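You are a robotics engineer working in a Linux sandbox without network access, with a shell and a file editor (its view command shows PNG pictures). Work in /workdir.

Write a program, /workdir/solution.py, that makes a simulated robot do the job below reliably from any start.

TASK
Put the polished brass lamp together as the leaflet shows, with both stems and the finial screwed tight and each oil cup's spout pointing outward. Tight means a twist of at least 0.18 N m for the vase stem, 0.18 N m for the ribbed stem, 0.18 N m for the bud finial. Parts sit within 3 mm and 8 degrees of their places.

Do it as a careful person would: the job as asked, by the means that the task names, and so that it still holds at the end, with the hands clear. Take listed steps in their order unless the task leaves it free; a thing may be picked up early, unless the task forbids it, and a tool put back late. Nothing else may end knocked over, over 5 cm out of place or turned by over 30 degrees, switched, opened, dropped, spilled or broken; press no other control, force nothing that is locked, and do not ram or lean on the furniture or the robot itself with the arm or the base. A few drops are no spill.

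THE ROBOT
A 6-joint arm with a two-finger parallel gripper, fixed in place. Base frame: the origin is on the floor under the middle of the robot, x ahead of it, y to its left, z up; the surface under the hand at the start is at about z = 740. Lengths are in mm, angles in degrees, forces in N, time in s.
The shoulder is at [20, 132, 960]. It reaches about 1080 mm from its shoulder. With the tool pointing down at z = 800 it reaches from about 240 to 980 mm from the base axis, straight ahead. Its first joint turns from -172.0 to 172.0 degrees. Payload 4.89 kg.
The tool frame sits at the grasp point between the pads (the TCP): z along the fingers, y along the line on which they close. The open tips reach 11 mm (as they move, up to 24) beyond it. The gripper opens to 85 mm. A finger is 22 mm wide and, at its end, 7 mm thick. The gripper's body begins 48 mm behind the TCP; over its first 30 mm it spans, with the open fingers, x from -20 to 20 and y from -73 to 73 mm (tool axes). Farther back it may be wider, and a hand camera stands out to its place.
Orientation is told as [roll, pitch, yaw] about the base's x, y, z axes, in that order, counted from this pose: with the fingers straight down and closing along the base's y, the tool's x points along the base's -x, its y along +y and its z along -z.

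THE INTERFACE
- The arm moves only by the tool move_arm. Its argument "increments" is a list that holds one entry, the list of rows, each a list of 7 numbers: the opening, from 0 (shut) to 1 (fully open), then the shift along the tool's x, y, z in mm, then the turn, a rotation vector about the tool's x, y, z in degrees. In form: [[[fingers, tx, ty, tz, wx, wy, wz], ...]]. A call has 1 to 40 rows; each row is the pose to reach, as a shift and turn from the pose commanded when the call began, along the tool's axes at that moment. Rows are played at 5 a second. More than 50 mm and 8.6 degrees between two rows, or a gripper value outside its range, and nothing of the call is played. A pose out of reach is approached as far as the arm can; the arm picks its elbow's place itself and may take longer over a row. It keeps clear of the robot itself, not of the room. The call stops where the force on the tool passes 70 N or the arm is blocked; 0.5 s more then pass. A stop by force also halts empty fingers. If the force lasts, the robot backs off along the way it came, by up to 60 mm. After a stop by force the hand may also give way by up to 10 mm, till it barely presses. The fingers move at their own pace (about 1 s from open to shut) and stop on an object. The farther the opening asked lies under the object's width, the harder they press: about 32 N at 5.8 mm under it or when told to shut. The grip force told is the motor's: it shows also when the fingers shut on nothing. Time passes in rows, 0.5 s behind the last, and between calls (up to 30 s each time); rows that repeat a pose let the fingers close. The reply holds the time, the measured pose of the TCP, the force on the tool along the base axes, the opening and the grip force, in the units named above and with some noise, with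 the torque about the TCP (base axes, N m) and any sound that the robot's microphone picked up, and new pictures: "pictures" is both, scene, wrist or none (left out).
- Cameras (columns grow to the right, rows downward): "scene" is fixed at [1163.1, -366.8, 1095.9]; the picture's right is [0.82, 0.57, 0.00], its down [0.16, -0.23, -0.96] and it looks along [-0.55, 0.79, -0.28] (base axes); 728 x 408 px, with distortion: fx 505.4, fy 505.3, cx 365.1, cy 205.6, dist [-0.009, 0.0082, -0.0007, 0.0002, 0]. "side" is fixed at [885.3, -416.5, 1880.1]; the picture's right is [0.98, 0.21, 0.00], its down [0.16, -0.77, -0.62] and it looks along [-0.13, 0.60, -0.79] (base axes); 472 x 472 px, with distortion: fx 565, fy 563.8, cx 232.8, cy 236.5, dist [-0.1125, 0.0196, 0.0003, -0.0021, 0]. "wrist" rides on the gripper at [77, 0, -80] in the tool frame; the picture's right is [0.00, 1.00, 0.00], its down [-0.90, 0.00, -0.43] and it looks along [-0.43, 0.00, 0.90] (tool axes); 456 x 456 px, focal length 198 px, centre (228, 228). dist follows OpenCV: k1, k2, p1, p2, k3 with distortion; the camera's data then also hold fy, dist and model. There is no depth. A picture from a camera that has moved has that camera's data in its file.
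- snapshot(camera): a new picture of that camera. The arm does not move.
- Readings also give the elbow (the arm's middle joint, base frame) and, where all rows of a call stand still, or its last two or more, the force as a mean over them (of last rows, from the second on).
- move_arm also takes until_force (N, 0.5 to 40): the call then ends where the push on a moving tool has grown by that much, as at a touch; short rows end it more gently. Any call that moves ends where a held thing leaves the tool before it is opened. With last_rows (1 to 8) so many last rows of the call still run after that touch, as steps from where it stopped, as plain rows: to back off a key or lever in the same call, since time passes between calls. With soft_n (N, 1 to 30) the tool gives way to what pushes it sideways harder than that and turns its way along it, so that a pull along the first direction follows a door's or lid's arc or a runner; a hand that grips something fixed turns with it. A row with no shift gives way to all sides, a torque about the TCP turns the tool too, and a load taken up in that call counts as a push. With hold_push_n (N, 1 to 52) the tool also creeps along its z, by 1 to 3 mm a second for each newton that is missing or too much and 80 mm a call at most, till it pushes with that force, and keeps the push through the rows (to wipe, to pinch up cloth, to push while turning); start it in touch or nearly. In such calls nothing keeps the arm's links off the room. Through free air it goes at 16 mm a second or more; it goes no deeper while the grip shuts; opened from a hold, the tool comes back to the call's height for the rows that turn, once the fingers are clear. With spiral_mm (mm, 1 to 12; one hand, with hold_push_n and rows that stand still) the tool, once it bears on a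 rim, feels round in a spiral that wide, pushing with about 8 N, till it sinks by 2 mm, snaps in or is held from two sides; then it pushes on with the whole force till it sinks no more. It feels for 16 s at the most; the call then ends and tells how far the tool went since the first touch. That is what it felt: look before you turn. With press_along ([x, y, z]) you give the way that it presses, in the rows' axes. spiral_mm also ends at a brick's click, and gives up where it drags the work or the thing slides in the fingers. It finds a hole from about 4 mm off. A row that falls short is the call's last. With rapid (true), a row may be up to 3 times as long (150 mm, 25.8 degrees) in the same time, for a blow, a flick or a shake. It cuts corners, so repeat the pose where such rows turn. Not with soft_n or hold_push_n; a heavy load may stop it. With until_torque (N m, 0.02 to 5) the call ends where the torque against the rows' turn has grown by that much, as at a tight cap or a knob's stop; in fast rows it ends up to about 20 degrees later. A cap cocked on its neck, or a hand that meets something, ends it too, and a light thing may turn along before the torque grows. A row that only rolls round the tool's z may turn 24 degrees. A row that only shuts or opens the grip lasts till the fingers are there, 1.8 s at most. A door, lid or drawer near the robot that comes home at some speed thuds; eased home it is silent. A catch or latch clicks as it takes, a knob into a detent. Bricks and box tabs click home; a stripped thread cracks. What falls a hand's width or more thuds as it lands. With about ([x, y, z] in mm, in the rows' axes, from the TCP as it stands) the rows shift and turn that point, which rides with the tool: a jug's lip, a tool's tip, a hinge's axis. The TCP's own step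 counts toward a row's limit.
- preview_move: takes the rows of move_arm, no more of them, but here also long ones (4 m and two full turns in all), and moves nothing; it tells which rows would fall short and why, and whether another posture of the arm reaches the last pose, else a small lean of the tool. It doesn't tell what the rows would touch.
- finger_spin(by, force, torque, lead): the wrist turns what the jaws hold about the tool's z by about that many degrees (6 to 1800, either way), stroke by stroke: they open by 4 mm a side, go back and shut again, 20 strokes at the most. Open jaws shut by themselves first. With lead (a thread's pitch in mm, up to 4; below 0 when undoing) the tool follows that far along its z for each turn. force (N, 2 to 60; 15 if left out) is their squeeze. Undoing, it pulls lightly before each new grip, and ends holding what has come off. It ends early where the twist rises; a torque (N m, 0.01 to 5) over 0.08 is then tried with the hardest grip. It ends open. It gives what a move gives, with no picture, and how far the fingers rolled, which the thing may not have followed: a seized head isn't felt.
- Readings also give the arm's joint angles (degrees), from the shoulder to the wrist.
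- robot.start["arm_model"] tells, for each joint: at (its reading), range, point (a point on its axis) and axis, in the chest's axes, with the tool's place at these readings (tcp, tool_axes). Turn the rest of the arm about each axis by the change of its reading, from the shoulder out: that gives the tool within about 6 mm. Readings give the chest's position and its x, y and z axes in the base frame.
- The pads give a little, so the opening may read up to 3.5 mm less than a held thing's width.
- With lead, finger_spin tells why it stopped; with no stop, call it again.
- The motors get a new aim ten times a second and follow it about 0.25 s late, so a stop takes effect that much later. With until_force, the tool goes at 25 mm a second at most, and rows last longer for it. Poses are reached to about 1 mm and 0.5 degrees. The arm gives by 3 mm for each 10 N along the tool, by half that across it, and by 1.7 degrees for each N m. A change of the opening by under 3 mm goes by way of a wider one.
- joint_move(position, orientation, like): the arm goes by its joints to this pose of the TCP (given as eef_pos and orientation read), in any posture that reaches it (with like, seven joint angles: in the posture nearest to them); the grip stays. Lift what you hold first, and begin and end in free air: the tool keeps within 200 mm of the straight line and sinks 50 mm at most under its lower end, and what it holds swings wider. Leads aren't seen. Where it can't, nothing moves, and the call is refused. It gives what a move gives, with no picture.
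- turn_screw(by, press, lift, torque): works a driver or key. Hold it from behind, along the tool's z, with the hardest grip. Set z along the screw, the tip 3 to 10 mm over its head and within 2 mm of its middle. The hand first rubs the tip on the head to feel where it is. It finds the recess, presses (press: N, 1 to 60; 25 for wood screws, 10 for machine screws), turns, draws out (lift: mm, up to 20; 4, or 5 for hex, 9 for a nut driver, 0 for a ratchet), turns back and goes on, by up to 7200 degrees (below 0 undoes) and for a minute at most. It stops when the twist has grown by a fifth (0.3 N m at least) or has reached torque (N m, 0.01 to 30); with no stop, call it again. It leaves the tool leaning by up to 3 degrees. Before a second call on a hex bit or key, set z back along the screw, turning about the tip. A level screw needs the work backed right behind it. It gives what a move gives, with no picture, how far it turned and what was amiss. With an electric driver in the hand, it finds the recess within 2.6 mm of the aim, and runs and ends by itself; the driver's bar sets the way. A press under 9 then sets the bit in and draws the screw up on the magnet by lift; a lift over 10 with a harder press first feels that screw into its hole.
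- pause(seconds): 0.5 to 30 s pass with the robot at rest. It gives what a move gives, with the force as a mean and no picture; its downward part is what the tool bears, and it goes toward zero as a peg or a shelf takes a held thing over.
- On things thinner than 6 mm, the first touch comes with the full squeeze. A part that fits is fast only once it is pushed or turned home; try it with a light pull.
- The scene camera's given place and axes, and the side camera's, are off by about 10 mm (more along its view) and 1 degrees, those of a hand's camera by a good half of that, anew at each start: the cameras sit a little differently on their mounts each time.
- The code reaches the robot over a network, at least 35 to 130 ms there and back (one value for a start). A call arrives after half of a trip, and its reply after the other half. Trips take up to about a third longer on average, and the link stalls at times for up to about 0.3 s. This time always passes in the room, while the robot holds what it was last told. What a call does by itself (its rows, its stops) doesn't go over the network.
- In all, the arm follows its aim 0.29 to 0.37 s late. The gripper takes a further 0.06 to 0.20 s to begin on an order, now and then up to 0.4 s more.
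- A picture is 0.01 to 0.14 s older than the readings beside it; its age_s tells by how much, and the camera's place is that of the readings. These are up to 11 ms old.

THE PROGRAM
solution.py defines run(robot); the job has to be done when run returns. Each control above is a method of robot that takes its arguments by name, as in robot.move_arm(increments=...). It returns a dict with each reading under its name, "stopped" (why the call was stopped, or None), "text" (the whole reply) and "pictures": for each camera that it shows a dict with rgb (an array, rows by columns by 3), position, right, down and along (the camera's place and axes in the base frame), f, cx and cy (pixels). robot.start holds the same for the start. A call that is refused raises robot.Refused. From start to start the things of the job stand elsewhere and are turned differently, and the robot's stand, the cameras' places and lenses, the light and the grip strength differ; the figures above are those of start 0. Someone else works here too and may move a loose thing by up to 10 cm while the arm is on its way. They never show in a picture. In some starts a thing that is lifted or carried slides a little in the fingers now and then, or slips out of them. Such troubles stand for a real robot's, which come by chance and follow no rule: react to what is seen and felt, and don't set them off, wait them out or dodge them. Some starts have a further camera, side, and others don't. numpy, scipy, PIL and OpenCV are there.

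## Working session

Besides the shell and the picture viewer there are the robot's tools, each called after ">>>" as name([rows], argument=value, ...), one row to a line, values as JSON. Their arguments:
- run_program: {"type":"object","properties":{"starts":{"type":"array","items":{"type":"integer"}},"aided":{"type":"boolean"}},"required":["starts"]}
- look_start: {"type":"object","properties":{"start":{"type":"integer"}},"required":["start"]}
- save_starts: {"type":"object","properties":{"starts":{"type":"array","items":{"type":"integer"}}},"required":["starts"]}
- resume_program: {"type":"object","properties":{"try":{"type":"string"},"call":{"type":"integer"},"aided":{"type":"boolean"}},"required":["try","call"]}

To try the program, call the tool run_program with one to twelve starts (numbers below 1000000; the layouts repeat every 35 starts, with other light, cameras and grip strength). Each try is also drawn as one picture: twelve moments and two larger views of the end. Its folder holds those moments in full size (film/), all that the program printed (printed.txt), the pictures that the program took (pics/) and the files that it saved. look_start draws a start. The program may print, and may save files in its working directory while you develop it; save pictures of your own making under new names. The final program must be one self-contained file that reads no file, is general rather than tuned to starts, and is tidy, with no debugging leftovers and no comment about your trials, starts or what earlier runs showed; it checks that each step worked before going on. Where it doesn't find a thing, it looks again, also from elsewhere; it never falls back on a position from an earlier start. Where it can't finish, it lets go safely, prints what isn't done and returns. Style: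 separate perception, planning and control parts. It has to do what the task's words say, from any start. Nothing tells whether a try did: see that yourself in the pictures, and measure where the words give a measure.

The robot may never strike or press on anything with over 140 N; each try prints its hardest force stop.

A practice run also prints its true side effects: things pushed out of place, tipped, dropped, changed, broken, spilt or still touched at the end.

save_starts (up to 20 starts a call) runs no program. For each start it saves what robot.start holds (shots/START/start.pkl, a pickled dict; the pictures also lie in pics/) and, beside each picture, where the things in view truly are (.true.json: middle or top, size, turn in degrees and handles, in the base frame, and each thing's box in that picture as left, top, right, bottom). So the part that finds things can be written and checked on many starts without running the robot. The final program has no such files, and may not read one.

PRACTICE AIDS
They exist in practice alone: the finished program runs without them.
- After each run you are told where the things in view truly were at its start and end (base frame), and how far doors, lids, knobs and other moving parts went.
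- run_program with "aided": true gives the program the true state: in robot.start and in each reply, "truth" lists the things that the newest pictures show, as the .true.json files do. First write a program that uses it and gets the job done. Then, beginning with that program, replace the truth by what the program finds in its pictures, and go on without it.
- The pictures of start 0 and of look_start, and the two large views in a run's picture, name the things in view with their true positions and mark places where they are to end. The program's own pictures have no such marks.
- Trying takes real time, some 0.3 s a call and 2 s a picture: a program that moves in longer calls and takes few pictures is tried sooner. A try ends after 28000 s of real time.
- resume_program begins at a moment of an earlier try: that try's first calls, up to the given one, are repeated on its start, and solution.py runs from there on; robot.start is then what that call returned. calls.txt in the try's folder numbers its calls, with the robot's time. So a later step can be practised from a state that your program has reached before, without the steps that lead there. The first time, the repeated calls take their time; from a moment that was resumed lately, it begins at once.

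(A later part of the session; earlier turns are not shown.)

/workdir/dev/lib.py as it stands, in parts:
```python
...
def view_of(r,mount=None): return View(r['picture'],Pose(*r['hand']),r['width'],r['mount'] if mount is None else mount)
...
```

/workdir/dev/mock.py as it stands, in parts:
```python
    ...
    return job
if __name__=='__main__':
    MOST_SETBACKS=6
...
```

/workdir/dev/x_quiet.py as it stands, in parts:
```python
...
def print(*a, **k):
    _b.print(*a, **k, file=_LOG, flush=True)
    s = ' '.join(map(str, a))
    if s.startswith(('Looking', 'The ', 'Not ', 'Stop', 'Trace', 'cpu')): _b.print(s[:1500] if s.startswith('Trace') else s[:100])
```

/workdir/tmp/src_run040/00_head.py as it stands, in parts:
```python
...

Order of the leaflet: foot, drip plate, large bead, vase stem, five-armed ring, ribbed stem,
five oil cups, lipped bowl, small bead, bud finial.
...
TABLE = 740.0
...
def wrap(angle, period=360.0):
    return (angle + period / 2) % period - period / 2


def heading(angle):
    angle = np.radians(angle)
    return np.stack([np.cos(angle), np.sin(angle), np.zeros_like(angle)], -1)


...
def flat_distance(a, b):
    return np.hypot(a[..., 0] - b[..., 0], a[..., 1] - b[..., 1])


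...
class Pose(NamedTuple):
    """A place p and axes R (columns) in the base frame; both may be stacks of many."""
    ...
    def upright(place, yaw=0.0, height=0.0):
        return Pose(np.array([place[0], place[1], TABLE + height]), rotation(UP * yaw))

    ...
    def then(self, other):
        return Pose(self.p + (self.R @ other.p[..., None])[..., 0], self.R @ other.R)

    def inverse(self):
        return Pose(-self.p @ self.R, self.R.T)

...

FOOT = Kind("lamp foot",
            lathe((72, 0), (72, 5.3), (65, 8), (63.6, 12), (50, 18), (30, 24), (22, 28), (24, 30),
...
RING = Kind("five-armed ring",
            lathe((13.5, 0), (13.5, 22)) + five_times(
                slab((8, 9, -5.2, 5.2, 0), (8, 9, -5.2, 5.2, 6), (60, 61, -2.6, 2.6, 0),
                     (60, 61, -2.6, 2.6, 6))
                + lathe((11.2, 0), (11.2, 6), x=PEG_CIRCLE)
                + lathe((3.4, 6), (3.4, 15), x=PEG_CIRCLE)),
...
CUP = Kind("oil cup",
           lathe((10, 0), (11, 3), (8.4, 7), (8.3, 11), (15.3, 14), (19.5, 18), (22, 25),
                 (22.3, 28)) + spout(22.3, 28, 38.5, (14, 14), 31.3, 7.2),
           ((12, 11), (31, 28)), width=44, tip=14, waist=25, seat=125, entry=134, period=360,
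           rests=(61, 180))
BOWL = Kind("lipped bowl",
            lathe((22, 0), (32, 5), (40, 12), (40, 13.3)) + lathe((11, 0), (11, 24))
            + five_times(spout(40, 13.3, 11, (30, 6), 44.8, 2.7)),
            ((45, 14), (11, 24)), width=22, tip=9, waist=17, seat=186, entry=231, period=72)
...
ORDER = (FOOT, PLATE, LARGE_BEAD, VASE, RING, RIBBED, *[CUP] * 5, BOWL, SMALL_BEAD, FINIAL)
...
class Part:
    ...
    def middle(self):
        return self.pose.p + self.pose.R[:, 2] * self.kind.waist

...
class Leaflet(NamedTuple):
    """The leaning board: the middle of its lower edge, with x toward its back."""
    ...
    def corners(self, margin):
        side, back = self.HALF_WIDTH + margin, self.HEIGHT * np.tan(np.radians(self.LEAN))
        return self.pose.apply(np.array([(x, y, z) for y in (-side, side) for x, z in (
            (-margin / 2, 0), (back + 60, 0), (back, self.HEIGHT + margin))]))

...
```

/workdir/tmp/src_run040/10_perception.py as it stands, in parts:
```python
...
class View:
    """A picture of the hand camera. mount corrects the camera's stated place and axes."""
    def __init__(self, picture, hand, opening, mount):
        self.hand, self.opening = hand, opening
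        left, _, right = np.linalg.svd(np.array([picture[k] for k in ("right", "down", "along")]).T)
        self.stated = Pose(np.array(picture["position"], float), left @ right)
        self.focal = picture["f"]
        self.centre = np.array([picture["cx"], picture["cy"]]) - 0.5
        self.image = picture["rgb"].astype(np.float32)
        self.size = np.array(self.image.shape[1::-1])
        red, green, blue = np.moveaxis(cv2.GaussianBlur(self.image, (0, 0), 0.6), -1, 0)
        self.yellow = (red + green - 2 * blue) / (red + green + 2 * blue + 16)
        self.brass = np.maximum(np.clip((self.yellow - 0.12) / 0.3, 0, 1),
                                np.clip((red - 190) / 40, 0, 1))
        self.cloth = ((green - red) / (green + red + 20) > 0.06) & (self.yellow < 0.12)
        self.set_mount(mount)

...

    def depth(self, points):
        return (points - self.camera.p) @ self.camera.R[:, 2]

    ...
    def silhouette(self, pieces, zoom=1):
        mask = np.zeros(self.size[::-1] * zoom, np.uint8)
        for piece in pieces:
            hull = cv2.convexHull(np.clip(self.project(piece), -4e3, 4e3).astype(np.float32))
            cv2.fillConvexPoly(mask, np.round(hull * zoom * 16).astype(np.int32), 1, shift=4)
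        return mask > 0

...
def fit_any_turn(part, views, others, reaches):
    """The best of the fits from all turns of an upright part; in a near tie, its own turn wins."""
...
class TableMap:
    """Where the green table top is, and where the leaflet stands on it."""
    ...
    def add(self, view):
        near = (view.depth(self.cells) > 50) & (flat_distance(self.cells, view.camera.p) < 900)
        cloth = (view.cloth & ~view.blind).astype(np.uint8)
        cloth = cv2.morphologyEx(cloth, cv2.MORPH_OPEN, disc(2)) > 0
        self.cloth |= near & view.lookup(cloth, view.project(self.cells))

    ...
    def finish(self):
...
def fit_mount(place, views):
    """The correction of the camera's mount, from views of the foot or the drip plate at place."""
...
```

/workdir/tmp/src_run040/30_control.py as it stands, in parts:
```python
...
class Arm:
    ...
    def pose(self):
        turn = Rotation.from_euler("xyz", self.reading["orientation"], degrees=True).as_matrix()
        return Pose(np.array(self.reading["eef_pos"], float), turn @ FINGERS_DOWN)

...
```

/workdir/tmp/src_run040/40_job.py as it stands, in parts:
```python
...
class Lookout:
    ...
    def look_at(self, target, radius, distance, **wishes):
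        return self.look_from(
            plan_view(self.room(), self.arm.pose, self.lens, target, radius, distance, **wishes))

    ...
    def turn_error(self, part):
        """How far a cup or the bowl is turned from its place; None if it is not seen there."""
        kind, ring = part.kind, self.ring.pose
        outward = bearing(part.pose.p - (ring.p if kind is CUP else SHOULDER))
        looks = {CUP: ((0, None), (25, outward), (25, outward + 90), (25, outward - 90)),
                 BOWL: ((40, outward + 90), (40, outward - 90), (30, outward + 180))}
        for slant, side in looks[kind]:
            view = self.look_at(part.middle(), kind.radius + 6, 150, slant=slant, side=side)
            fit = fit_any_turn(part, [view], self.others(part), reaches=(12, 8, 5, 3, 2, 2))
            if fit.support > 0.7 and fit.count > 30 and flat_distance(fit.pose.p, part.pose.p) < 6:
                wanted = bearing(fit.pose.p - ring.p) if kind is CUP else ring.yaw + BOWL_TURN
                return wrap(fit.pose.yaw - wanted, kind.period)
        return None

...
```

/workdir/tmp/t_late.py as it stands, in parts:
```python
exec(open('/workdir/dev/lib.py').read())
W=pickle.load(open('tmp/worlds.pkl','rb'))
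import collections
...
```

```bash
cd /workdir && cat > tmp/t173.py <<'E'
exec(open('/workdir/dev/lib.py').read())
import json,time
from PIL import Image
W=pickle.load(open('tmp/worlds.pkl','rb'))
ENDS={int(l.split()[0]):np.array(l.replace(',',' ').split()[1:],float).reshape(14,4) for f in ('e035','e037','e040') for l in open(f'tmp/{f}.txt') if l.strip()}
def load(d):
    out={}
    for f in glob.glob(d+'/pics/*_wrist.json'):
        out[int(f.split('/')[-1].split('_')[0])]=f
    return dict(sorted(out.items()))
def view(f,mounted,mount):
    j=json.load(open(f)); j['rgb']=np.array(Image.open(f[:-4]+'png').convert('RGB'))
    left,_,right=np.linalg.svd(np.array([j[k] for k in ("right","down","along")]).T)
    return View(j,Pose(np.array(j['position'],float),left@right).then(mounted.inverse()),85.,mount)
def setup(d):
    s=int(d.split('start')[-1]); w=W[s%35]
    lens=view_of(w['lens']); mounted=lens.hand.inverse().then(lens.stated)
    F=load(d); ns=list(F)[1:]
    z=[json.load(open(F[n]))['position'][2] for n in ns]
    k=next(i for i in range(2,len(ns)) if z[i]<1120)
    vs=[view(F[n],mounted,np.zeros(6)) for n in ns[k:k+5]]
    cands=[Pose(*p).p for n,p in w['parts'] if n in('lamp foot','drip plate')]
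    place=min(cands,key=lambda c:flat_distance(c,vs[3].camera.p))
    mount=fit_mount(place,vs).mount
    a=ENDS[s]; site=a[0,:2]
    lamp=[Part(k,Pose.upright(site,a[3,3]-90 if k is RING else 0,k.seat)) for k in ORDER[:6]]
    lamp+=[Part(CUP,Pose.upright(c[:2]-4.5*heading(np.array(c[3]-90))[:2],c[3]-90,CUP.seat)) for c in a[4:9]]
    bowl=Part(BOWL,Pose.upright(site,a[3,3]-90+4,BOWL.seat))
    looks=[]
    for n in ns[len(ns)//2:]:
        v=np.array(json.load(open(F[n]))['position'])-bowl.middle(); r=np.linalg.norm(v); sl=np.degrees(np.arccos(v[2]/r))
        if 130<r<200 and 27<sl<55 and v[2]>75: looks.append((n,view(F[n],mounted,mount)))
    return lamp,bowl,looks,Leaflet(Pose(*w['leaflet'])),wrap(a[9,3]-a[3,3]-4,72)
if __name__=='__main__':
  for d in sys.argv[1:]:
    try: lamp,bowl,looks,leaf,true=setup(d)
    except Exception as e: print(d,'skip',repr(e)); continue
    for n,v in looks:
        res=[]
        paper=v.silhouette([leaf.corners(10)]); b0,bl=v.brass.copy(),v.blind.copy()
        for mode in 'abc':
            v.brass,v.blind=b0.copy(),bl.copy()
            if mode=='b': v.blind=bl|paper
            if mode=='c': v.brass=np.where(paper,np.clip((v.yellow-.12)/.3,0,1),b0).astype(np.float32)
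            f=fit_any_turn(bowl,[v],lamp,reaches=(12,8,5,3,2,2))
            res.append(f'{mode}: s{f.support:.2f} n{f.count:3d} e{wrap(f.pose.yaw-bowl.pose.yaw,72):5.1f} d{flat_distance(f.pose.p,bowl.pose.p):.1f}')
        print(d[-3:],n,'true',true,' | '.join(res),flush=True)
E
OMP_NUM_THREADS=1 python tmp/t173.py runs/040_* runs/037_* runs/035_*
```

```text
170 323 true -4.0 a: s0.11 n139 e 24.1 d58.9 | b: s0.02 n 66 e  1.9 d2.8 | c: s0.11 n139 e 24.1 d58.9
170 370 true -4.0 a: s0.94 n102 e  0.2 d1.7 | b: s0.94 n102 e  0.2 d1.7 | c: s0.94 n102 e  0.2 d1.7
runs/040_start171 skip KeyError(31)
runs/040_start172 skip KeyError(32)
runs/040_start173 skip KeyError(33)
runs/040_start174 skip KeyError(34)
175 392 true 0.0 a: s0.00 n 40 e  0.0 d0.0 | b: s0.00 n 40 e  0.0 d0.0 | c: s0.00 n 40 e  0.0 d0.0
175 420 true 0.0 a: s0.97 n 87 e  0.3 d0.8 | b: s1.00 n 53 e  0.7 d0.6 | c: s0.97 n 87 e  0.3 d0.8
175 470 true 0.0 a: s1.00 n 60 e -0.3 d1.1 | b: s1.00 n 60 e -0.3 d1.1 | c: s1.00 n 60 e -0.3 d1.1
175 477 true 0.0 a: s0.70 n179 e  0.1 d1.5 | b: s0.70 n179 e  0.1 d1.5 | c: s0.70 n179 e  0.1 d1.5
175 479 true 0.0 a: s1.00 n 34 e -0.6 d2.2 | b: s1.00 n 34 e -0.6 d2.2 | c: s1.00 n 34 e -0.6 d2.2
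176 371 true 0.0 a: s0.98 n107 e  1.6 d0.8 | b: s1.00 n 62 e  0.9 d0.4 | c: s0.98 n107 e  1.6 d0.8
177 467 true 0.0 a: s0.86 n 93 e  2.5 d1.9 | b: s1.00 n 48 e  2.6 d1.9 | c: s0.86 n 93 e  2.5 d1.9
178 328 true 0.0 a: s0.88 n102 e  0.7 d0.4 | b: s1.00 n 56 e  0.3 d0.3 | c: s0.88 n100 e  0.7 d0.4
179 405 true 0.0 a: s0.95 n105 e  5.5 d0.7 | b: s0.95 n105 e  5.5 d0.7 | c: s0.95 n105 e  5.5 d0.7
179 415 true 0.0 a: s0.94 n100 e  0.3 d0.8 | b: s0.94 n100 e  0.3 d0.8 | c: s0.94 n100 e  0.3 d0.8
180 423 true -1.0 a: s0.84 n104 e -6.5 d1.0 | b: s0.98 n 58 e -6.9 d1.3 | c: s0.83 n103 e -6.5 d1.0
180 434 true -1.0 a: s0.86 n112 e -0.5 d1.3 | b: s1.00 n 59 e -0.8 d1.7 | c: s0.86 n113 e -0.5 d1.4
181 389 true -1.0 a: s1.00 n104 e  1.6 d1.4 | b: s1.00 n104 e  1.6 d1.4 | c: s1.00 n104 e  1.6 d1.4
147 381 true -7.0 a: s1.00 n 83 e -0.1 d1.3 | b: s1.00 n 83 e -0.1 d1.3 | c: s1.00 n 83 e -0.1 d1.3
148 395 true -3.0 a: s1.00 n104 e -2.1 d2.5 | b: s1.00 n104 e -2.1 d2.5 | c: s1.00 n104 e -2.1 d2.5
149 465 true 0.0 a: s0.72 n105 e  0.8 d0.9 | b: s1.00 n 60 e  0.8 d0.9 | c: s0.85 n106 e  0.9 d0.9
150 383 true -1.0 a: s1.00 n 97 e  0.9 d1.1 | b: s1.00 n 97 e  0.9 d1.1 | c: s1.00 n 97 e  0.9 d1.1
151 321 true 0.0 a: s1.00 n112 e  1.1 d0.6 | b: s1.00 n112 e  1.1 d0.6 | c: s1.00 n112 e  1.1 d0.6
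152 359 true 0.0 a: s0.85 n112 e  2.4 d0.1 | b: s1.00 n 64 e  1.0 d1.0 | c: s0.85 n110 e  2.3 d0.1
153 364 true -1.0 a: s0.82 n108 e  1.0 d1.0 | b: s1.00 n 58 e  0.3 d0.6 | c: s0.82 n108 e  1.0 d1.0
154 318 true -6.0 a: s0.79 n111 e 12.5 d1.1 | b: s0.79 n111 e 12.5 d1.1 | c: s0.79 n111 e 12.5 d1.1
155 338 true 0.0 a: s0.99 n101 e  0.4 d1.6 | b: s1.00 n 59 e  0.3 d1.5 | c: s0.99 n101 e  0.4 d1.6
156 358 true -2.0 a: s0.54 n107 e  1.2 d1.0 | b: s1.00 n 30 e  1.1 d0.9 | c: s0.94 n110 e  1.5 d1.2
156 360 true -2.0 a: s0.72 n122 e  0.9 d0.8 | b: s1.00 n 74 e  0.9 d0.8 | c: s0.93 n124 e  1.0 d0.7
157 373 true 0.0 a: s1.00 n113 e  0.2 d0.3 | b: s1.00 n113 e  0.2 d0.3 | c: s1.00 n113 e  0.2 d0.3
158 327 true 0.0 a: s1.00 n 98 e  0.2 d1.5 | b: s1.00 n 98 e  0.2 d1.5 | c: s1.00 n 98 e  0.2 d1.5
135 384 true -2.0 a: s0.89 n 91 e  2.6 d2.0 | b: s1.00 n 48 e  2.2 d2.1 | c: s0.89 n 91 e  2.6 d2.0
runs/035_start136 skip KeyError(31)
runs/035_start137 skip KeyError(32)
runs/035_start138 skip KeyError(33)
runs/035_start139 skip KeyError(34)
140 391 true -2.0 a: s0.95 n 85 e -1.4 d0.6 | b: s1.00 n 48 e -1.5 d0.6 | c: s0.96 n 85 e -1.4 d0.6
141 389 true -3.0 a: s1.00 n 81 e -1.7 d2.5 | b: s1.00 n 47 e -1.8 d2.4 | c: s1.00 n 81 e -1.7 d2.5
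142 384 true -4.0 a: s1.00 n109 e  3.6 d2.0 | b: s1.00 n109 e  3.6 d2.0 | c: s1.00 n109 e  3.6 d2.0
143 448 true -1.0 a: s0.85 n103 e  5.4 d1.7 | b: s1.00 n 60 e  4.9 d1.4 | c: s0.85 n103 e  5.4 d1.7
143 465 true -1.0 a: s0.88 n 97 e -0.2 d1.1 | b: s1.00 n 58 e -0.3 d1.0 | c: s0.88 n 97 e -0.2 d1.1
144 389 true -1.0 a: s0.95 n105 e -0.1 d1.0 | b: s0.95 n105 e -0.1 d1.0 | c: s0.95 n105 e -0.1 d1.0
145 422 true -1.0 a: s0.86 n 92 e  1.4 d1.2 | b: s1.00 n 49 e  0.6 d0.8 | c: s0.86 n 92 e  1.4 d1.3
146 392 true -4.0 a: s0.99 n108 e  1.0 d1.0 | b: s0.99 n108 e  1.0 d1.0 | c: s0.99 n108 e  1.0 d1.0
```

```bash
cd /workdir && python - <<'E'
s=open('tmp/t173.py').read()
s=s.replace("w=W[s%35]\n","w=W.get(s%35) or W[0]\n")
s=s.replace("""    cands=[Pose(*p).p for n,p in w['parts'] if n in('lamp foot','drip plate')]
    place=min(cands,key=lambda c:flat_distance(c,vs[3].camera.p))
""","""    place=np.r_[vs[3].camera.p[:2],TABLE]; leaf=Leaflet(Pose(*w['leaflet']))
    if s%35 not in W:
        t=TableMap()
        for n in ns[:k]: t.add(view(F[n],mounted,np.zeros(6)))
        t.finish(); leaf=t.leaflet
""")
s=s.replace("looks,Leaflet(Pose(*w['leaflet'])),","looks,leaf,").replace("130<r<200 and 27<sl<55","130<r<200 and 24<sl<55")
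open('tmp/t173.py','w').write(s)
E
OMP_NUM_THREADS=1 python tmp/t173.py runs/040_start17[1-4] runs/035_start13[6-9]
```

```text
171 350 true 1.0 a: s0.88 n 92 e  1.2 d1.7 | b: s0.97 n 34 e  0.9 d1.4 | c: s0.88 n 92 e  1.2 d1.7
172 372 true 3.0 a: s0.98 n102 e  2.3 d1.4 | b: s1.00 n 72 e  3.7 d1.1 | c: s0.98 n102 e  2.3 d1.4
173 381 true 1.0 a: s0.81 n112 e  7.3 d1.5 | b: s1.00 n 33 e  7.2 d1.5 | c: s0.81 n109 e  7.3 d1.5
173 393 true 1.0 a: s0.67 n100 e  4.1 d2.4 | b: s1.00 n 35 e  3.9 d2.3 | c: s0.82 n105 e  4.2 d2.4
173 395 true 1.0 a: s0.60 n104 e  3.5 d2.9 | b: s1.00 n 31 e  3.2 d3.0 | c: s0.86 n102 e  3.5 d3.1
173 397 true 1.0 a: s0.58 n 96 e  4.0 d2.1 | b: s1.00 n 46 e  3.7 d1.9 | c: s1.00 n 97 e  4.2 d2.3
173 449 true 1.0 a: s0.81 n114 e 16.1 d2.1 | b: s1.00 n 34 e-24.5 d2.0 | c: s0.82 n111 e 16.7 d2.1
173 463 true 1.0 a: s0.56 n 89 e  1.9 d2.5 | b: s1.00 n 25 e  1.8 d2.5 | c: s0.80 n 87 e  2.1 d2.7
173 465 true 1.0 a: s0.89 n102 e  1.3 d3.0 | b: s1.00 n 32 e  1.3 d2.7 | c: s0.87 n101 e  1.2 d2.9
174 308 true 0.0 a: s0.07 n144 e-35.8 d4.0 | b: s0.07 n144 e-35.8 d4.0 | c: s0.07 n144 e-35.8 d4.0
174 326 true 0.0 a: s0.23 n 77 e -1.5 d24.3 | b: s0.23 n 77 e -1.5 d24.3 | c: s0.23 n 77 e -1.5 d24.3
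174 367 true 0.0 a: s0.92 n 79 e  1.0 d2.0 | b: s1.00 n 30 e -0.6 d0.7 | c: s0.92 n 79 e  1.0 d1.9
174 432 true 0.0 a: s0.96 n129 e  0.2 d0.9 | b: s0.96 n129 e  0.2 d0.9 | c: s0.96 n129 e  0.2 d0.9
174 434 true 0.0 a: s0.65 n209 e -0.7 d1.1 | b: s0.65 n209 e -0.7 d1.1 | c: s0.65 n209 e -0.7 d1.1
136 390 true -1.0 a: s0.91 n109 e  1.5 d0.8 | b: s1.00 n 41 e  1.2 d0.6 | c: s0.91 n109 e  1.5 d0.8
137 354 true 0.0 a: s1.00 n 95 e  3.9 d1.5 | b: s1.00 n 91 e  3.9 d1.5 | c: s1.00 n 95 e  3.9 d1.5
138 336 true -1.0 a: s0.90 n107 e  0.4 d2.8 | b: s0.96 n 55 e -0.0 d2.6 | c: s0.90 n107 e  0.4 d2.8
139 334 true -2.0 a: s1.00 n109 e  2.0 d1.8 | b: s1.00 n109 e  2.0 d1.8 | c: s1.00 n109 e  2.0 d1.8
```

```bash
cd /workdir && python - <<'E'
p='src/10_perception.py'; s=open(p).read()
def rep(a,b):
    global s
    assert s.count(a)==1,(s.count(a),a); s=s.replace(a,b)
rep("""        self.brass = np.maximum(np.clip((self.yellow - 0.12) / 0.3, 0, 1),
                                np.clip((red - 190) / 40, 0, 1))
""","""        self.golden = np.clip((self.yellow - 0.12) / 0.3, 0, 1)
        self.brass = np.maximum(self.golden, np.clip((red - 190) / 40, 0, 1))
""")
rep("""    def depth(self, points):
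""","""    def allow_for(self, leaflet):
        \"\"\"Paper can be as bright as a glint on brass, so against it only the hue counts.\"\"\"
        self.brass = np.where(self.silhouette([leaflet.corners(10)]), self.golden, self.brass)

    def depth(self, points):
""")
open(p,'w').write(s)
p='src/40_job.py'; s=open(p).read()
rep("""            view = self.look_at(part.middle(), kind.radius + 6, 150, slant=slant, side=side)
""","""            view = self.look_at(part.middle(), kind.radius + 6, 150, slant=slant, side=side)
            view.allow_for(self.table.leaflet)
""")
open(p,'w').write(s)
s=open('tmp/t173.py').read()
s=s.replace("v.brass=np.where(paper,np.clip((v.yellow-.12)/.3,0,1),b0).astype(np.float32)","v.allow_for(leaf); assert v.brass.dtype==np.float32")
open('tmp/t173.py','w').write(s)
E
OMP_NUM_THREADS=1 python tmp/t173.py runs/040_start173; ./build.sh; awk 'length>100' solution.py; diff tmp/solution_040.py solution.py;  cut -c1-220 tmp/m_c.txt | grep -v "{} \[\]"; wc -l tmp/m_c.txt
```

```text
173 381 true 1.0 a: s0.81 n112 e  7.3 d1.5 | b: s1.00 n 33 e  7.2 d1.5 | c: s0.81 n109 e  7.3 d1.5
173 393 true 1.0 a: s0.67 n100 e  4.1 d2.4 | b: s1.00 n 35 e  3.9 d2.3 | c: s0.82 n105 e  4.2 d2.4
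173 395 true 1.0 a: s0.60 n104 e  3.5 d2.9 | b: s1.00 n 31 e  3.2 d3.0 | c: s0.86 n102 e  3.5 d3.1
173 397 true 1.0 a: s0.58 n 96 e  4.0 d2.1 | b: s1.00 n 46 e  3.7 d1.9 | c: s1.00 n 97 e  4.2 d2.3
173 449 true 1.0 a: s0.81 n114 e 16.1 d2.1 | b: s1.00 n 34 e-24.5 d2.0 | c: s0.82 n111 e 16.7 d2.1
173 463 true 1.0 a: s0.56 n 89 e  1.9 d2.5 | b: s1.00 n 25 e  1.8 d2.5 | c: s0.80 n 87 e  2.1 d2.7
173 465 true 1.0 a: s0.89 n102 e  1.3 d3.0 | b: s1.00 n 32 e  1.3 d2.7 | c: s0.87 n101 e  1.2 d2.9
336,337c336,337
<         self.brass = np.maximum(np.clip((self.yellow - 0.12) / 0.3, 0, 1),
<                                 np.clip((red - 190) / 40, 0, 1))
---
>         self.golden = np.clip((self.yellow - 0.12) / 0.3, 0, 1)
>         self.brass = np.maximum(self.golden, np.clip((red - 190) / 40, 0, 1))
345a346,349
>     def allow_for(self, leaflet):
>         """Paper can be as bright as a glint on brass, so against it only the hue counts."""
>         self.brass = np.where(self.silhouette([leaflet.corners(10)]), self.golden, self.brass)
> 
1559a1564
>             view.allow_for(self.table.leaflet)
81 tmp/m_c.txt
```

>>> run_program(starts=[182,183,184,185,186,187,188,189,190,191,192,193])

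```text
start 182: the program ran to its end; ended at 1251 s after 386 calls; force stops 0; side effects: none; picture: runs/041_start182/film.png
truly, at the start (base frame, mm): lamp foot middle [582.0, -281.0, 779.0], turned 141.0 degrees; drip plate middle [548.0, -57.0, 751.0], turned -103.0 degrees; large bead middle [730.0, 94.0, 747.0], turned 0.0 degrees; five-armed ring middle [766.0, -72.0, 751.0], turned -80.0 degrees; oil cup middle [597.0, -579.0, 754.0], turned -31.0 degrees; oil cup middle [565.0, -453.0, 754.0], turned 21.0 degrees; oil cup middle [726.0, -507.0, 754.0], turned 7.0 degrees; oil cup middle [532.0, -677.0, 754.0], turned 62.0 degrees; oil cup middle [854.0, -577.0, 754.0], turned 155.0 degrees; lipped bowl middle [758.0, -334.0, 752.0], turned 137.0 degrees; small bead middle [862.0, -684.0, 746.0], turned 18.0 degrees; vase stem middle [502.0, 83.0, 781.0], turned 84.0 degrees; ribbed stem middle [882.0, 187.0, 785.0], turned -34.0 degrees; bud finial middle [748.0, -435.0, 761.0], turned 60.0 degrees
truly, at the end (base frame, mm): lamp foot middle [527.0, -223.0, 779.0], turned 142.0 degrees; drip plate middle [526.0, -224.0, 783.0], turned -123.0 degrees; large bead middle [527.0, -223.0, 801.0], turned -41.0 degrees; five-armed ring middle [523.0, -219.0, 870.0], turned -132.0 degrees; oil cup middle [541.0, -292.0, 879.0], turned 11.0 degrees; oil cup middle [475.0, -176.0, 879.0], turned -132.0 degrees; oil cup middle [466.0, -258.0, 879.0], turned -59.0 degrees; oil cup middle [597.0, -231.0, 879.0], turned 84.0 degrees; oil cup middle [556.0, -159.0, 879.0], turned 156.0 degrees; lipped bowl middle [527.0, -224.0, 938.0], turned 160.0 degrees; small bead middle [527.0, -224.0, 956.0], turned 74.0 degrees; vase stem middle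 [527.0, -223.0, 850.0], turned 39.0 degrees; ribbed stem middle [526.0, -223.0, 926.0], turned -97.0 degrees; bud finial middle [526.0, -223.0, 983.0], turned 36.0 degrees
The vase stem is screwed down to 0.50 N m.
The ribbed stem is screwed down to 0.50 N m.
The bud finial is screwed down to 0.45 N m.
The lamp is together.

start 183: the program ran to its end; ended at 1141 s after 346 calls; force stops 0; side effects: none; picture: runs/041_start183/film.png
truly, at the start (base frame, mm): lamp foot middle [635.0, 455.0, 779.0], turned 4.0 degrees; drip plate middle [322.0, 495.0, 751.0], turned 120.0 degrees; large bead middle [250.0, 626.0, 747.0], turned -168.0 degrees; five-armed ring middle [491.0, 655.0, 751.0], turned -30.0 degrees; oil cup middle [448.0, 402.0, 754.0], turned -109.0 degrees; oil cup middle [520.0, 257.0, 754.0], turned 138.0 degrees; oil cup middle [934.0, 333.0, 754.0], turned 42.0 degrees; oil cup middle [912.0, 106.0, 754.0], turned -150.0 degrees; oil cup middle [882.0, 238.0, 754.0], turned -35.0 degrees; lipped bowl middle [750.0, 46.0, 752.0], turned 138.0 degrees; small bead middle [598.0, 272.0, 746.0], turned -154.0 degrees; vase stem middle [249.0, 733.0, 781.0], turned 47.0 degrees; ribbed stem middle [413.0, 872.0, 785.0], turned 175.0 degrees; bud finial middle [663.0, 166.0, 761.0], turned 48.0 degrees
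truly, at the end (base frame, mm): lamp foot middle [636.0, 455.0, 779.0], turned 3.0 degrees; drip plate middle [636.0, 455.0, 783.0], turned 101.0 degrees; large bead middle [636.0, 454.0, 801.0], turned 162.0 degrees; five-armed ring middle [631.0, 452.0, 870.0], turned -66.0 degrees; oil cup middle [572.0, 426.0, 879.0], turned -66.0 degrees; oil cup middle [672.0, 515.0, 879.0], turned 150.0 degrees; oil cup middle [705.0, 440.0, 879.0], turned 78.0 degrees; oil cup middle [589.0, 507.0, 879.0], turned -139.0 degrees; oil cup middle [644.0, 385.0, 879.0], turned 6.0 degrees; lipped bowl middle [636.0, 455.0, 938.0], turned 150.0 degrees; small bead middle [635.0, 454.0, 956.0], turned -145.0 degrees; vase stem middle [636.0, 455.0, 850.0], turned -16.0 degrees; ribbed stem middle [636.0, 455.0, 926.0], turned 116.0 degrees; bud finial middle [636.0, 455.0, 983.0], turned 34.0 degrees
The vase stem is screwed down to 0.50 N m.
The ribbed stem is screwed down to 0.50 N m.
The bud finial is screwed down to 0.50 N m.
The lamp is together.

start 184: the program ran to its end; ended at 1311 s after 420 calls; force stops 0; side effects: none; picture: runs/041_start184/film.png
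truly, at the start (base frame, mm): lamp foot middle [778.0, 463.0, 779.0], turned -46.0 degrees; drip plate middle [408.0, 438.0, 751.0], turned 146.0 degrees; large bead middle [298.0, 568.0, 747.0], turned -8.0 degrees; five-armed ring middle [608.0, 599.0, 751.0], turned -152.0 degrees; oil cup middle [698.0, 364.0, 754.0], turned -37.0 degrees; oil cup middle [787.0, 256.0, 754.0], turned -46.0 degrees; oil cup middle [1054.0, 288.0, 754.0], turned -38.0 degrees; oil cup middle [885.0, 141.0, 754.0], turned -48.0 degrees; oil cup middle [894.0, 235.0, 754.0], turned 34.0 degrees; lipped bowl middle [578.0, 285.0, 752.0], turned -2.0 degrees; small bead middle [946.0, 353.0, 746.0], turned -49.0 degrees; vase stem middle [384.0, 749.0, 781.0], turned -166.0 degrees; ribbed stem middle [455.0, 652.0, 785.0], turned -86.0 degrees; bud finial middle [827.0, 333.0, 761.0], turned 72.0 degrees
truly, at the end (base frame, mm): lamp foot middle [759.0, 452.0, 779.0], turned -44.0 degrees; drip plate middle [760.0, 452.0, 783.0], turned 137.0 degrees; large bead middle [760.0, 452.0, 801.0], turned -39.0 degrees; five-armed ring middle [755.0, 456.0, 870.0], turned -140.0 degrees; oil cup middle [796.0, 511.0, 879.0], turned 148.0 degrees; oil cup middle [694.0, 424.0, 879.0], turned -68.0 degrees; oil cup middle [827.0, 434.0, 879.0], turned 76.0 degrees; oil cup middle [765.0, 381.0, 879.0], turned 4.0 degrees; oil cup middle [714.0, 504.0, 879.0], turned -140.0 degrees; lipped bowl middle [759.0, 452.0, 938.0], turned 8.0 degrees; small bead middle [760.0, 451.0, 956.0], turned -54.0 degrees; vase stem middle [759.0, 452.0, 850.0], turned 140.0 degrees; ribbed stem middle [759.0, 452.0, 926.0], turned -138.0 degrees; bud finial middle [759.0, 452.0, 983.0], turned 37.0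 degrees
The vase stem is screwed down to 0.50 N m.
The ribbed stem is screwed down to 0.50 N m.
The bud finial is screwed down to 0.42 N m.
The lamp is together.

start 185: the program ran to its end; ended at 1204 s after 392 calls; force stops 0; side effects: none; picture: runs/041_start185/film.png
truly, at the start (base frame, mm): lamp foot middle [349.0, 468.0, 779.0], turned -142.0 degrees; drip plate middle [504.0, 363.0, 751.0], turned -43.0 degrees; large bead middle [290.0, 784.0, 747.0], turned 0.0 degrees; five-armed ring middle [577.0, 552.0, 751.0], turned -49.0 degrees; oil cup middle [799.0, 609.0, 754.0], turned -148.0 degrees; oil cup middle [1042.0, 244.0, 754.0], turned 179.0 degrees; oil cup middle [842.0, 395.0, 754.0], turned -89.0 degrees; oil cup middle [799.0, 206.0, 754.0], turned 29.0 degrees; oil cup middle [726.0, 328.0, 754.0], turned 111.0 degrees; lipped bowl middle [572.0, 214.0, 752.0], turned 47.0 degrees; small bead middle [814.0, 315.0, 746.0], turned 67.0 degrees; vase stem middle [431.0, 614.0, 781.0], turned -93.0 degrees; ribbed stem middle [407.0, 704.0, 785.0], turned 179.0 degrees; bud finial middle [879.0, 457.0, 761.0], turned 154.0 degrees
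truly, at the end (base frame, mm): lamp foot middle [350.0, 468.0, 779.0], turned -142.0 degrees; drip plate middle [350.0, 468.0, 783.0], turned -24.0 degrees; large bead middle [351.0, 468.0, 801.0], turned -21.0 degrees; five-armed ring middle [345.0, 463.0, 870.0], turned -46.0 degrees; oil cup middle [287.0, 500.0, 879.0], turned -117.0 degrees; oil cup middle [362.0, 537.0, 879.0], turned 171.0 degrees; oil cup middle [300.0, 418.0, 879.0], turned -46.0 degrees; oil cup middle [381.0, 405.0, 879.0], turned 27.0 degrees; oil cup middle [419.0, 477.0, 879.0], turned 98.0 degrees; lipped bowl middle [349.0, 467.0, 938.0], turned 101.0 degrees; small bead middle [349.0, 468.0, 956.0], turned 97.0 degrees; vase stem middle [350.0, 468.0, 850.0], turned -121.0 degrees; ribbed stem middle [350.0, 468.0, 926.0], turned 143.0 degrees; bud finial middle [350.0, 468.0, 983.0], turned 146.0 degrees
The vase stem is screwed down to 0.50 N m.
The ribbed stem is screwed down to 0.50 N m.
The bud finial is screwed down to 0.50 N m.
The lamp is together.

start 186: the program ran to its end; ended at 1105 s after 365 calls; force stops 0; side effects: none; picture: runs/041_start186/film.png
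truly, at the start (base frame, mm): lamp foot middle [469.0, 282.0, 779.0], turned 106.0 degrees; drip plate middle [410.0, 541.0, 751.0], turned 55.0 degrees; large bead middle [356.0, 859.0, 747.0], turned 44.0 degrees; five-armed ring middle [546.0, 656.0, 751.0], turned -45.0 degrees; oil cup middle [623.0, 376.0, 754.0], turned 166.0 degrees; oil cup middle [549.0, 429.0, 754.0], turned -43.0 degrees; oil cup middle [929.0, 279.0, 754.0], turned -7.0 degrees; oil cup middle [735.0, 256.0, 754.0], turned -83.0 degrees; oil cup middle [585.0, 170.0, 754.0], turned -172.0 degrees; lipped bowl middle [830.0, 66.0, 752.0], turned -21.0 degrees; small bead middle [725.0, 35.0, 746.0], turned -130.0 degrees; vase stem middle [322.0, 356.0, 781.0], turned -49.0 degrees; ribbed stem middle [286.0, 642.0, 785.0], turned 74.0 degrees; bud finial middle [670.0, 453.0, 761.0], turned 53.0 degrees
truly, at the end (base frame, mm): lamp foot middle [469.0, 282.0, 779.0], turned 106.0 degrees; drip plate middle [470.0, 282.0, 783.0], turned 20.0 degrees; large bead middle [470.0, 282.0, 801.0], turned 4.0 degrees; five-armed ring middle [463.0, 280.0, 870.0], turned -72.0 degrees; oil cup middle [509.0, 339.0, 879.0], turned 144.0 degrees; oil cup middle [536.0, 261.0, 879.0], turned 72.0 degrees; oil cup middle [469.0, 211.0, 879.0], turned 1.0 degrees; oil cup middle [402.0, 260.0, 879.0], turned -72.0 degrees; oil cup middle [426.0, 339.0, 879.0], turned -144.0 degrees; lipped bowl middle [469.0, 282.0, 938.0], turned 4.0 degrees; small bead middle [469.0, 283.0, 956.0], turned -99.0 degrees; vase stem middle [469.0, 282.0, 850.0], turned -97.0 degrees; ribbed stem middle [469.0, 282.0, 926.0], turned 8.0 degrees; bud finial middle [469.0, 282.0, 983.0], turned 9.0 degrees
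The vase stem is screwed down to 0.50 N m.
The ribbed stem is screwed down to 0.50 N m.
The bud finial is screwed down to 0.50 N m.
The lamp is together.

start 187: the program ran to its end; ended at 1630 s after 570 calls; force stops 0; side effects: none; picture: runs/041_start187/film.png
truly, at the start (base frame, mm): lamp foot middle [745.0, 466.0, 779.0], turned 132.0 degrees; drip plate middle [388.0, 443.0, 751.0], turned 113.0 degrees; large bead middle [283.0, 769.0, 747.0], turned 95.0 degrees; five-armed ring middle [599.0, 621.0, 751.0], turned -107.0 degrees; oil cup middle [509.0, 367.0, 754.0], turned 138.0 degrees; oil cup middle [862.0, 122.0, 754.0], turned -8.0 degrees; oil cup middle [785.0, 301.0, 754.0], turned 50.0 degrees; oil cup middle [908.0, 197.0, 754.0], turned -15.0 degrees; oil cup middle [708.0, 327.0, 754.0], turned -130.0 degrees; lipped bowl middle [929.0, 366.0, 752.0], turned 177.0 degrees; small bead middle [701.0, 16.0, 746.0], turned 147.0 degrees; vase stem middle [397.0, 789.0, 781.0], turned 54.0 degrees; ribbed stem middle [449.0, 660.0, 785.0], turned 99.0 degrees; bud finial middle [617.0, 242.0, 761.0], turned -53.0 degrees
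truly, at the end (base frame, mm): lamp foot middle [745.0, 465.0, 779.0], turned 131.0 degrees; drip plate middle [746.0, 465.0, 783.0], turned 101.0 degrees; large bead middle [745.0, 466.0, 801.0], turned 55.0 degrees; five-armed ring middle [741.0, 470.0, 870.0], turned -138.0 degrees; oil cup middle [781.0, 526.0, 879.0], turned 150.0 degrees; oil cup middle [815.0, 451.0, 879.0], turned 78.0 degrees; oil cup middle [699.0, 518.0, 879.0], turned -138.0 degrees; oil cup middle [753.0, 396.0, 879.0], turned 5.0 degrees; oil cup middle [681.0, 437.0, 879.0], turned -67.0 degrees; lipped bowl middle [745.0, 465.0, 938.0], turned -136.0 degrees; small bead middle [745.0, 465.0, 956.0], turned -178.0 degrees; vase stem middle [745.0, 465.0, 850.0], turned 2.0 degrees; ribbed stem middle [745.0, 465.0, 926.0], turned 52.0 degrees; bud finial middle [745.0, 465.0, 983.0], turned -73.0 degrees
The vase stem is screwed down to 0.50 N m.
The ribbed stem is screwed down to 0.50 N m.
Looking again: something has been moved near the oil cup
Looking again: the part has slipped in the fingers, or out of them
Looking again: the part has slipped in the fingers, or out of them
Looking again: the part has slipped in the fingers, or out of them
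The bud finial is screwed down to 0.41 N m.
The lamp is together.

start 188: the program ran to its end; ended at 1338 s after 427 calls; force stops 0; side effects: none; picture: runs/041_start188/film.png
truly, at the start (base frame, mm): lamp foot middle [643.0, 507.0, 779.0], turned -66.0 degrees; drip plate middle [364.0, 546.0, 751.0], turned -37.0 degrees; large bead middle [423.0, 844.0, 747.0], turned 142.0 degrees; five-armed ring middle [492.0, 672.0, 751.0], turned -51.0 degrees; oil cup middle [482.0, 466.0, 754.0], turned 137.0 degrees; oil cup middle [778.0, 305.0, 754.0], turned -105.0 degrees; oil cup middle [924.0, 316.0, 754.0], turned 107.0 degrees; oil cup middle [804.0, 384.0, 754.0], turned -129.0 degrees; oil cup middle [1009.0, 223.0, 754.0], turned 68.0 degrees; lipped bowl middle [611.0, 271.0, 752.0], turned 165.0 degrees; small bead middle [840.0, 206.0, 746.0], turned 159.0 degrees; vase stem middle [227.0, 775.0, 781.0], turned 140.0 degrees; ribbed stem middle [235.0, 661.0, 785.0], turned -18.0 degrees; bud finial middle [850.0, 480.0, 761.0], turned -18.0 degrees
truly, at the end (base frame, mm): lamp foot middle [584.0, 512.0, 779.0], turned -69.0 degrees; drip plate middle [584.0, 513.0, 783.0], turned -49.0 degrees; large bead middle [584.0, 513.0, 801.0], turned 122.0 degrees; five-armed ring middle [578.0, 510.0, 870.0], turned -64.0 degrees; oil cup middle [593.0, 443.0, 879.0], turned 7.0 degrees; oil cup middle [520.0, 483.0, 879.0], turned -64.0 degrees; oil cup middle [617.0, 575.0, 879.0], turned 152.0 degrees; oil cup middle [535.0, 564.0, 879.0], turned -136.0 degrees; oil cup middle [653.0, 501.0, 879.0], turned 80.0 degrees; lipped bowl middle [584.0, 513.0, 938.0], turned 155.0 degrees; small bead middle [583.0,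 513.0, 956.0], turned -178.0 degrees; vase stem middle [584.0, 512.0, 850.0], turned 86.0 degrees; ribbed stem middle [584.0, 512.0, 926.0], turned -70.0 degrees; bud finial middle [584.0, 512.0, 983.0], turned -29.0 degrees
The vase stem is screwed down to 0.50 N m.
The ribbed stem is screwed down to 0.48 N m.
The bud finial is screwed down to 0.35 N m.
The lamp is together.

start 189: the program ran to its end; ended at 1378 s after 451 calls; force stops 0; side effects: none; picture: runs/041_start189/film.png
truly, at the start (base frame, mm): lamp foot middle [429.0, 310.0, 779.0], turned 90.0 degrees; drip plate middle [311.0, 488.0, 751.0], turned 121.0 degrees; large bead middle [217.0, 586.0, 747.0], turned 123.0 degrees; five-armed ring middle [493.0, 662.0, 751.0], turned -54.0 degrees; oil cup middle [573.0, 405.0, 754.0], turned -150.0 degrees; oil cup middle [698.0, 317.0, 754.0], turned 121.0 degrees; oil cup middle [664.0, 239.0, 754.0], turned 66.0 degrees; oil cup middle [881.0, 315.0, 754.0], turned 47.0 degrees; oil cup middle [829.0, 180.0, 754.0], turned 144.0 degrees; lipped bowl middle [714.0, 440.0, 752.0], turned 126.0 degrees; small bead middle [811.0, 350.0, 746.0], turned -54.0 degrees; vase stem middle [275.0, 766.0, 781.0], turned 120.0 degrees; ribbed stem middle [241.0, 830.0, 785.0], turned -93.0 degrees; bud finial middle [731.0, 145.0, 761.0], turned -148.0 degrees
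truly, at the end (base frame, mm): lamp foot middle [429.0, 310.0, 779.0], turned 90.0 degrees; drip plate middle [429.0, 310.0, 783.0], turned 102.0 degrees; large bead middle [429.0, 311.0, 801.0], turned 82.0 degrees; five-armed ring middle [423.0, 307.0, 870.0], turned -67.0 degrees; oil cup middle [382.0, 362.0, 879.0], turned -139.0 degrees; oil cup middle [364.0, 282.0, 879.0], turned -68.0 degrees; oil cup middle [436.0, 240.0, 879.0], turned 6.0 degrees; oil cup middle [498.0, 295.0, 879.0], turned 78.0 degrees; oil cup middle [465.0, 371.0, 879.0], turned 149.0 degrees; lipped bowl middle [429.0, 310.0, 938.0], turned 153.0 degrees; small bead middle [430.0, 310.0, 956.0], turned -46.0 degrees; vase stem middle [429.0, 310.0, 850.0], turned 57.0 degrees; ribbed stem middle [429.0, 310.0, 926.0], turned -154.0 degrees; bud finial middle [429.0, 310.0, 983.0], turned -157.0 degrees
The vase stem is screwed down to 0.50 N m.
The ribbed stem is screwed down to 0.50 N m.
Looking again: the lipped bowl did not come to its seat
The bud finial is screwed down to 0.40 N m.
The lamp is together.

start 190: the program ran to its end; ended at 1400 s after 467 calls; force stops 0; side effects: none; picture: runs/041_start190/film.png
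truly, at the start (base frame, mm): lamp foot middle [733.0, 408.0, 779.0], turned 137.0 degrees; drip plate middle [358.0, 438.0, 751.0], turned 65.0 degrees; large bead middle [297.0, 594.0, 747.0], turned -87.0 degrees; five-armed ring middle [457.0, 750.0, 751.0], turned -114.0 degrees; oil cup middle [556.0, 292.0, 754.0], turned 22.0 degrees; oil cup middle [641.0, 265.0, 754.0], turned 113.0 degrees; oil cup middle [841.0, 205.0, 754.0], turned -56.0 degrees; oil cup middle [560.0, 422.0, 754.0], turned 166.0 degrees; oil cup middle [555.0, 150.0, 754.0], turned 27.0 degrees; lipped bowl middle [971.0, 237.0, 752.0], turned -61.0 degrees; small bead middle [651.0, 126.0, 746.0], turned 68.0 degrees; vase stem middle [358.0, 641.0, 781.0], turned 61.0 degrees; ribbed stem middle [196.0, 488.0, 785.0], turned -25.0 degrees; bud finial middle [734.0, 48.0, 761.0], turned 77.0 degrees
truly, at the end (base frame, mm): lamp foot middle [733.0, 407.0, 779.0], turned 136.0 degrees; drip plate middle [734.0, 407.0, 783.0], turned 45.0 degrees; large bead middle [734.0, 407.0, 801.0], turned -115.0 degrees; five-armed ring middle [730.0, 413.0, 870.0], turned -144.0 degrees; oil cup middle [733.0, 338.0, 879.0], turned -2.0 degrees; oil cup middle [776.0, 464.0, 879.0], turned 145.0 degrees; oil cup middle [667.0, 386.0, 879.0], turned -73.0 degrees; oil cup middle [692.0, 465.0, 879.0], turned -145.0 degrees; oil cup middle [800.0, 385.0, 879.0], turned 72.0 degrees; lipped bowl middle [732.0, 407.0, 938.0], turned -71.0 degrees; small bead middle [732.0, 407.0, 956.0], turned 87.0 degrees; vase stem middle [733.0, 407.0, 850.0], turned 41.0 degrees; ribbed stem middle [733.0, 407.0, 926.0], turned -87.0 degrees; bud finial middle [733.0, 407.0, 983.0], turned 71.0 degrees
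Looking again: the part has slipped in the fingers, or out of them
The vase stem is screwed down to 0.50 N m.
The ribbed stem is screwed down to 0.50 N m.
Looking again: the oil cup is not under the hand
Looking again: the place of the oil cup is out of reach
The bud finial is screwed down to 0.46 N m.
The lamp is together.

start 191: the program ran to its end; ended at 1208 s after 383 calls; force stops 0; side effects: none; picture: runs/041_start191/film.png
truly, at the start (base frame, mm): lamp foot middle [523.0, 575.0, 779.0], turned 2.0 degrees; drip plate middle [245.0, 551.0, 751.0], turned 151.0 degrees; large bead middle [75.0, 670.0, 747.0], turned 8.0 degrees; five-armed ring middle [361.0, 771.0, 751.0], turned 47.0 degrees; oil cup middle [465.0, 280.0, 754.0], turned 173.0 degrees; oil cup middle [574.0, 365.0, 754.0], turned 173.0 degrees; oil cup middle [595.0, 258.0, 754.0], turned 105.0 degrees; oil cup middle [470.0, 168.0, 754.0], turned 62.0 degrees; oil cup middle [747.0, 449.0, 754.0], turned -177.0 degrees; lipped bowl middle [361.0, 429.0, 752.0], turned 93.0 degrees; small bead middle [727.0, 241.0, 746.0], turned 104.0 degrees; vase stem middle [89.0, 757.0, 781.0], turned 37.0 degrees; ribbed stem middle [272.0, 865.0, 785.0], turned 154.0 degrees; bud finial middle [878.0, 255.0, 761.0], turned 34.0 degrees
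truly, at the end (base frame, mm): lamp foot middle [523.0, 574.0, 779.0], turned 2.0 degrees; drip plate middle [524.0, 575.0, 783.0], turned 140.0 degrees; large bead middle [523.0, 575.0, 801.0], turned -31.0 degrees; five-armed ring middle [525.0, 568.0, 870.0], turned 22.0 degrees; oil cup middle [469.0, 529.0, 879.0], turned -50.0 degrees; oil cup middle [540.0, 643.0, 879.0], turned 165.0 degrees; oil cup middle [549.0, 509.0, 879.0], turned 21.0 degrees; oil cup middle [593.0, 580.0, 879.0], turned 95.0 degrees; oil cup middle [464.0, 611.0, 879.0], turned -122.0 degrees; lipped bowl middle [523.0, 574.0, 938.0], turned 95.0 degrees; small bead middle [523.0, 575.0, 956.0], turned 131.0 degrees; vase stem middle [523.0, 574.0, 850.0], turned -32.0 degrees; ribbed stem middle [523.0, 574.0, 926.0], turned 102.0 degrees; bud finial middle [523.0, 574.0, 983.0], turned 31.0 degrees
Looking again: the part has slipped in the fingers, or out of them
The vase stem is screwed down to 0.50 N m.
The ribbed stem is screwed down to 0.50 N m.
The bud finial is screwed down to 0.50 N m.
The lamp is together.

start 192: the program ran to its end; ended at 1564 s after 434 calls; force stops 0; side effects: none; picture: runs/041_start192/film.png
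truly, at the start (base frame, mm): lamp foot middle [378.0, 432.0, 779.0], turned -163.0 degrees; drip plate middle [231.0, 609.0, 751.0], turned 146.0 degrees; large bead middle [82.0, 674.0, 747.0], turned 100.0 degrees; five-armed ring middle [426.0, 807.0, 751.0], turned -38.0 degrees; oil cup middle [575.0, 611.0, 754.0], turned -171.0 degrees; oil cup middle [819.0, 423.0, 754.0], turned -148.0 degrees; oil cup middle [634.0, 294.0, 754.0], turned 98.0 degrees; oil cup middle [462.0, 643.0, 754.0], turned 178.0 degrees; oil cup middle [639.0, 414.0, 754.0], turned -79.0 degrees; lipped bowl middle [879.0, 538.0, 752.0], turned -72.0 degrees; small bead middle [909.0, 394.0, 746.0], turned -167.0 degrees; vase stem middle [344.0, 940.0, 781.0], turned 121.0 degrees; ribbed stem middle [75.0, 770.0, 785.0], turned 96.0 degrees; bud finial middle [621.0, 679.0, 761.0], turned -137.0 degrees
truly, at the end (base frame, mm): lamp foot middle [378.0, 432.0, 779.0], turned -164.0 degrees; drip plate middle [379.0, 432.0, 783.0], turned 124.0 degrees; large bead middle [378.0, 431.0, 801.0], turned 64.0 degrees; five-armed ring middle [372.0, 430.0, 870.0], turned -67.0 degrees; oil cup middle [414.0, 492.0, 879.0], turned 149.0 degrees; oil cup middle [332.0, 485.0, 879.0], turned -139.0 degrees; oil cup middle [446.0, 416.0, 879.0], turned 78.0 degrees; oil cup middle [385.0, 362.0, 879.0], turned 5.0 degrees; oil cup middle [313.0, 404.0, 879.0], turned -67.0 degrees; lipped bowl middle [378.0, 432.0, 938.0], turned -67.0 degrees; small bead middle [378.0, 432.0, 956.0], turned -150.0 degrees; vase stem middle [378.0, 432.0, 850.0], turned 72.0 degrees; ribbed stem middle [378.0, 432.0, 926.0], turned 27.0 degrees; bud finial middle [378.0, 432.0, 983.0], turned 172.0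 degrees
The vase stem is screwed down to 0.50 N m.
The ribbed stem is screwed down to 0.41 N m.
Looking again: the bud finial is not under the hand
The bud finial is screwed down to 0.30 N m.
The lamp is together.

start 193: the program ran to its end; ended at 1164 s after 364 calls; force stops 0; side effects: none; picture: runs/041_start193/film.png
truly, at the start (base frame, mm): lamp foot middle [734.0, -83.0, 779.0], turned -99.0 degrees; drip plate middle [497.0, 71.0, 751.0], turned 57.0 degrees; large bead middle [720.0, 138.0, 747.0], turned 7.0 degrees; five-armed ring middle [893.0, 258.0, 751.0], turned 120.0 degrees; oil cup middle [551.0, -219.0, 754.0], turned 109.0 degrees; oil cup middle [734.0, -412.0, 754.0], turned 36.0 degrees; oil cup middle [735.0, -309.0, 754.0], turned 13.0 degrees; oil cup middle [741.0, -221.0, 754.0], turned -160.0 degrees; oil cup middle [594.0, -129.0, 754.0], turned -23.0 degrees; lipped bowl middle [754.0, -530.0, 752.0], turned 74.0 degrees; small bead middle [851.0, -271.0, 746.0], turned 126.0 degrees; vase stem middle [437.0, 223.0, 781.0], turned 126.0 degrees; ribbed stem middle [687.0, 272.0, 785.0], turned 37.0 degrees; bud finial middle [892.0, -361.0, 761.0], turned -135.0 degrees
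truly, at the end (base frame, mm): lamp foot middle [733.0, -83.0, 779.0], turned -99.0 degrees; drip plate middle [733.0, -84.0, 783.0], turned 52.0 degrees; large bead middle [733.0, -84.0, 801.0], turned -21.0 degrees; five-armed ring middle [740.0, -82.0, 870.0], turned 104.0 degrees; oil cup middle [802.0, -67.0, 879.0], turned 104.0 degrees; oil cup middle [689.0, -138.0, 879.0], turned -40.0 degrees; oil cup middle [771.0, -143.0, 879.0], turned 32.0 degrees; oil cup middle [668.0, -58.0, 879.0], turned -112.0 degrees; oil cup middle [738.0, -13.0, 879.0], turned 176.0 degrees; lipped bowl middle [733.0, -84.0, 938.0], turned 107.0 degrees; small bead middle [733.0, -82.0, 956.0], turned 127.0 degrees; vase stem middle [733.0, -83.0, 850.0], turned 71.0 degrees; ribbed stem middle [733.0, -83.0, 926.0], turned -16.0 degrees; bud finial middle [733.0, -83.0, 983.0], turned -156.0 degrees
The vase stem is screwed down to 0.50 N m.
The ribbed stem is screwed down to 0.50 N m.
The bud finial is screwed down to 0.48 N m.
The lamp is together.
```

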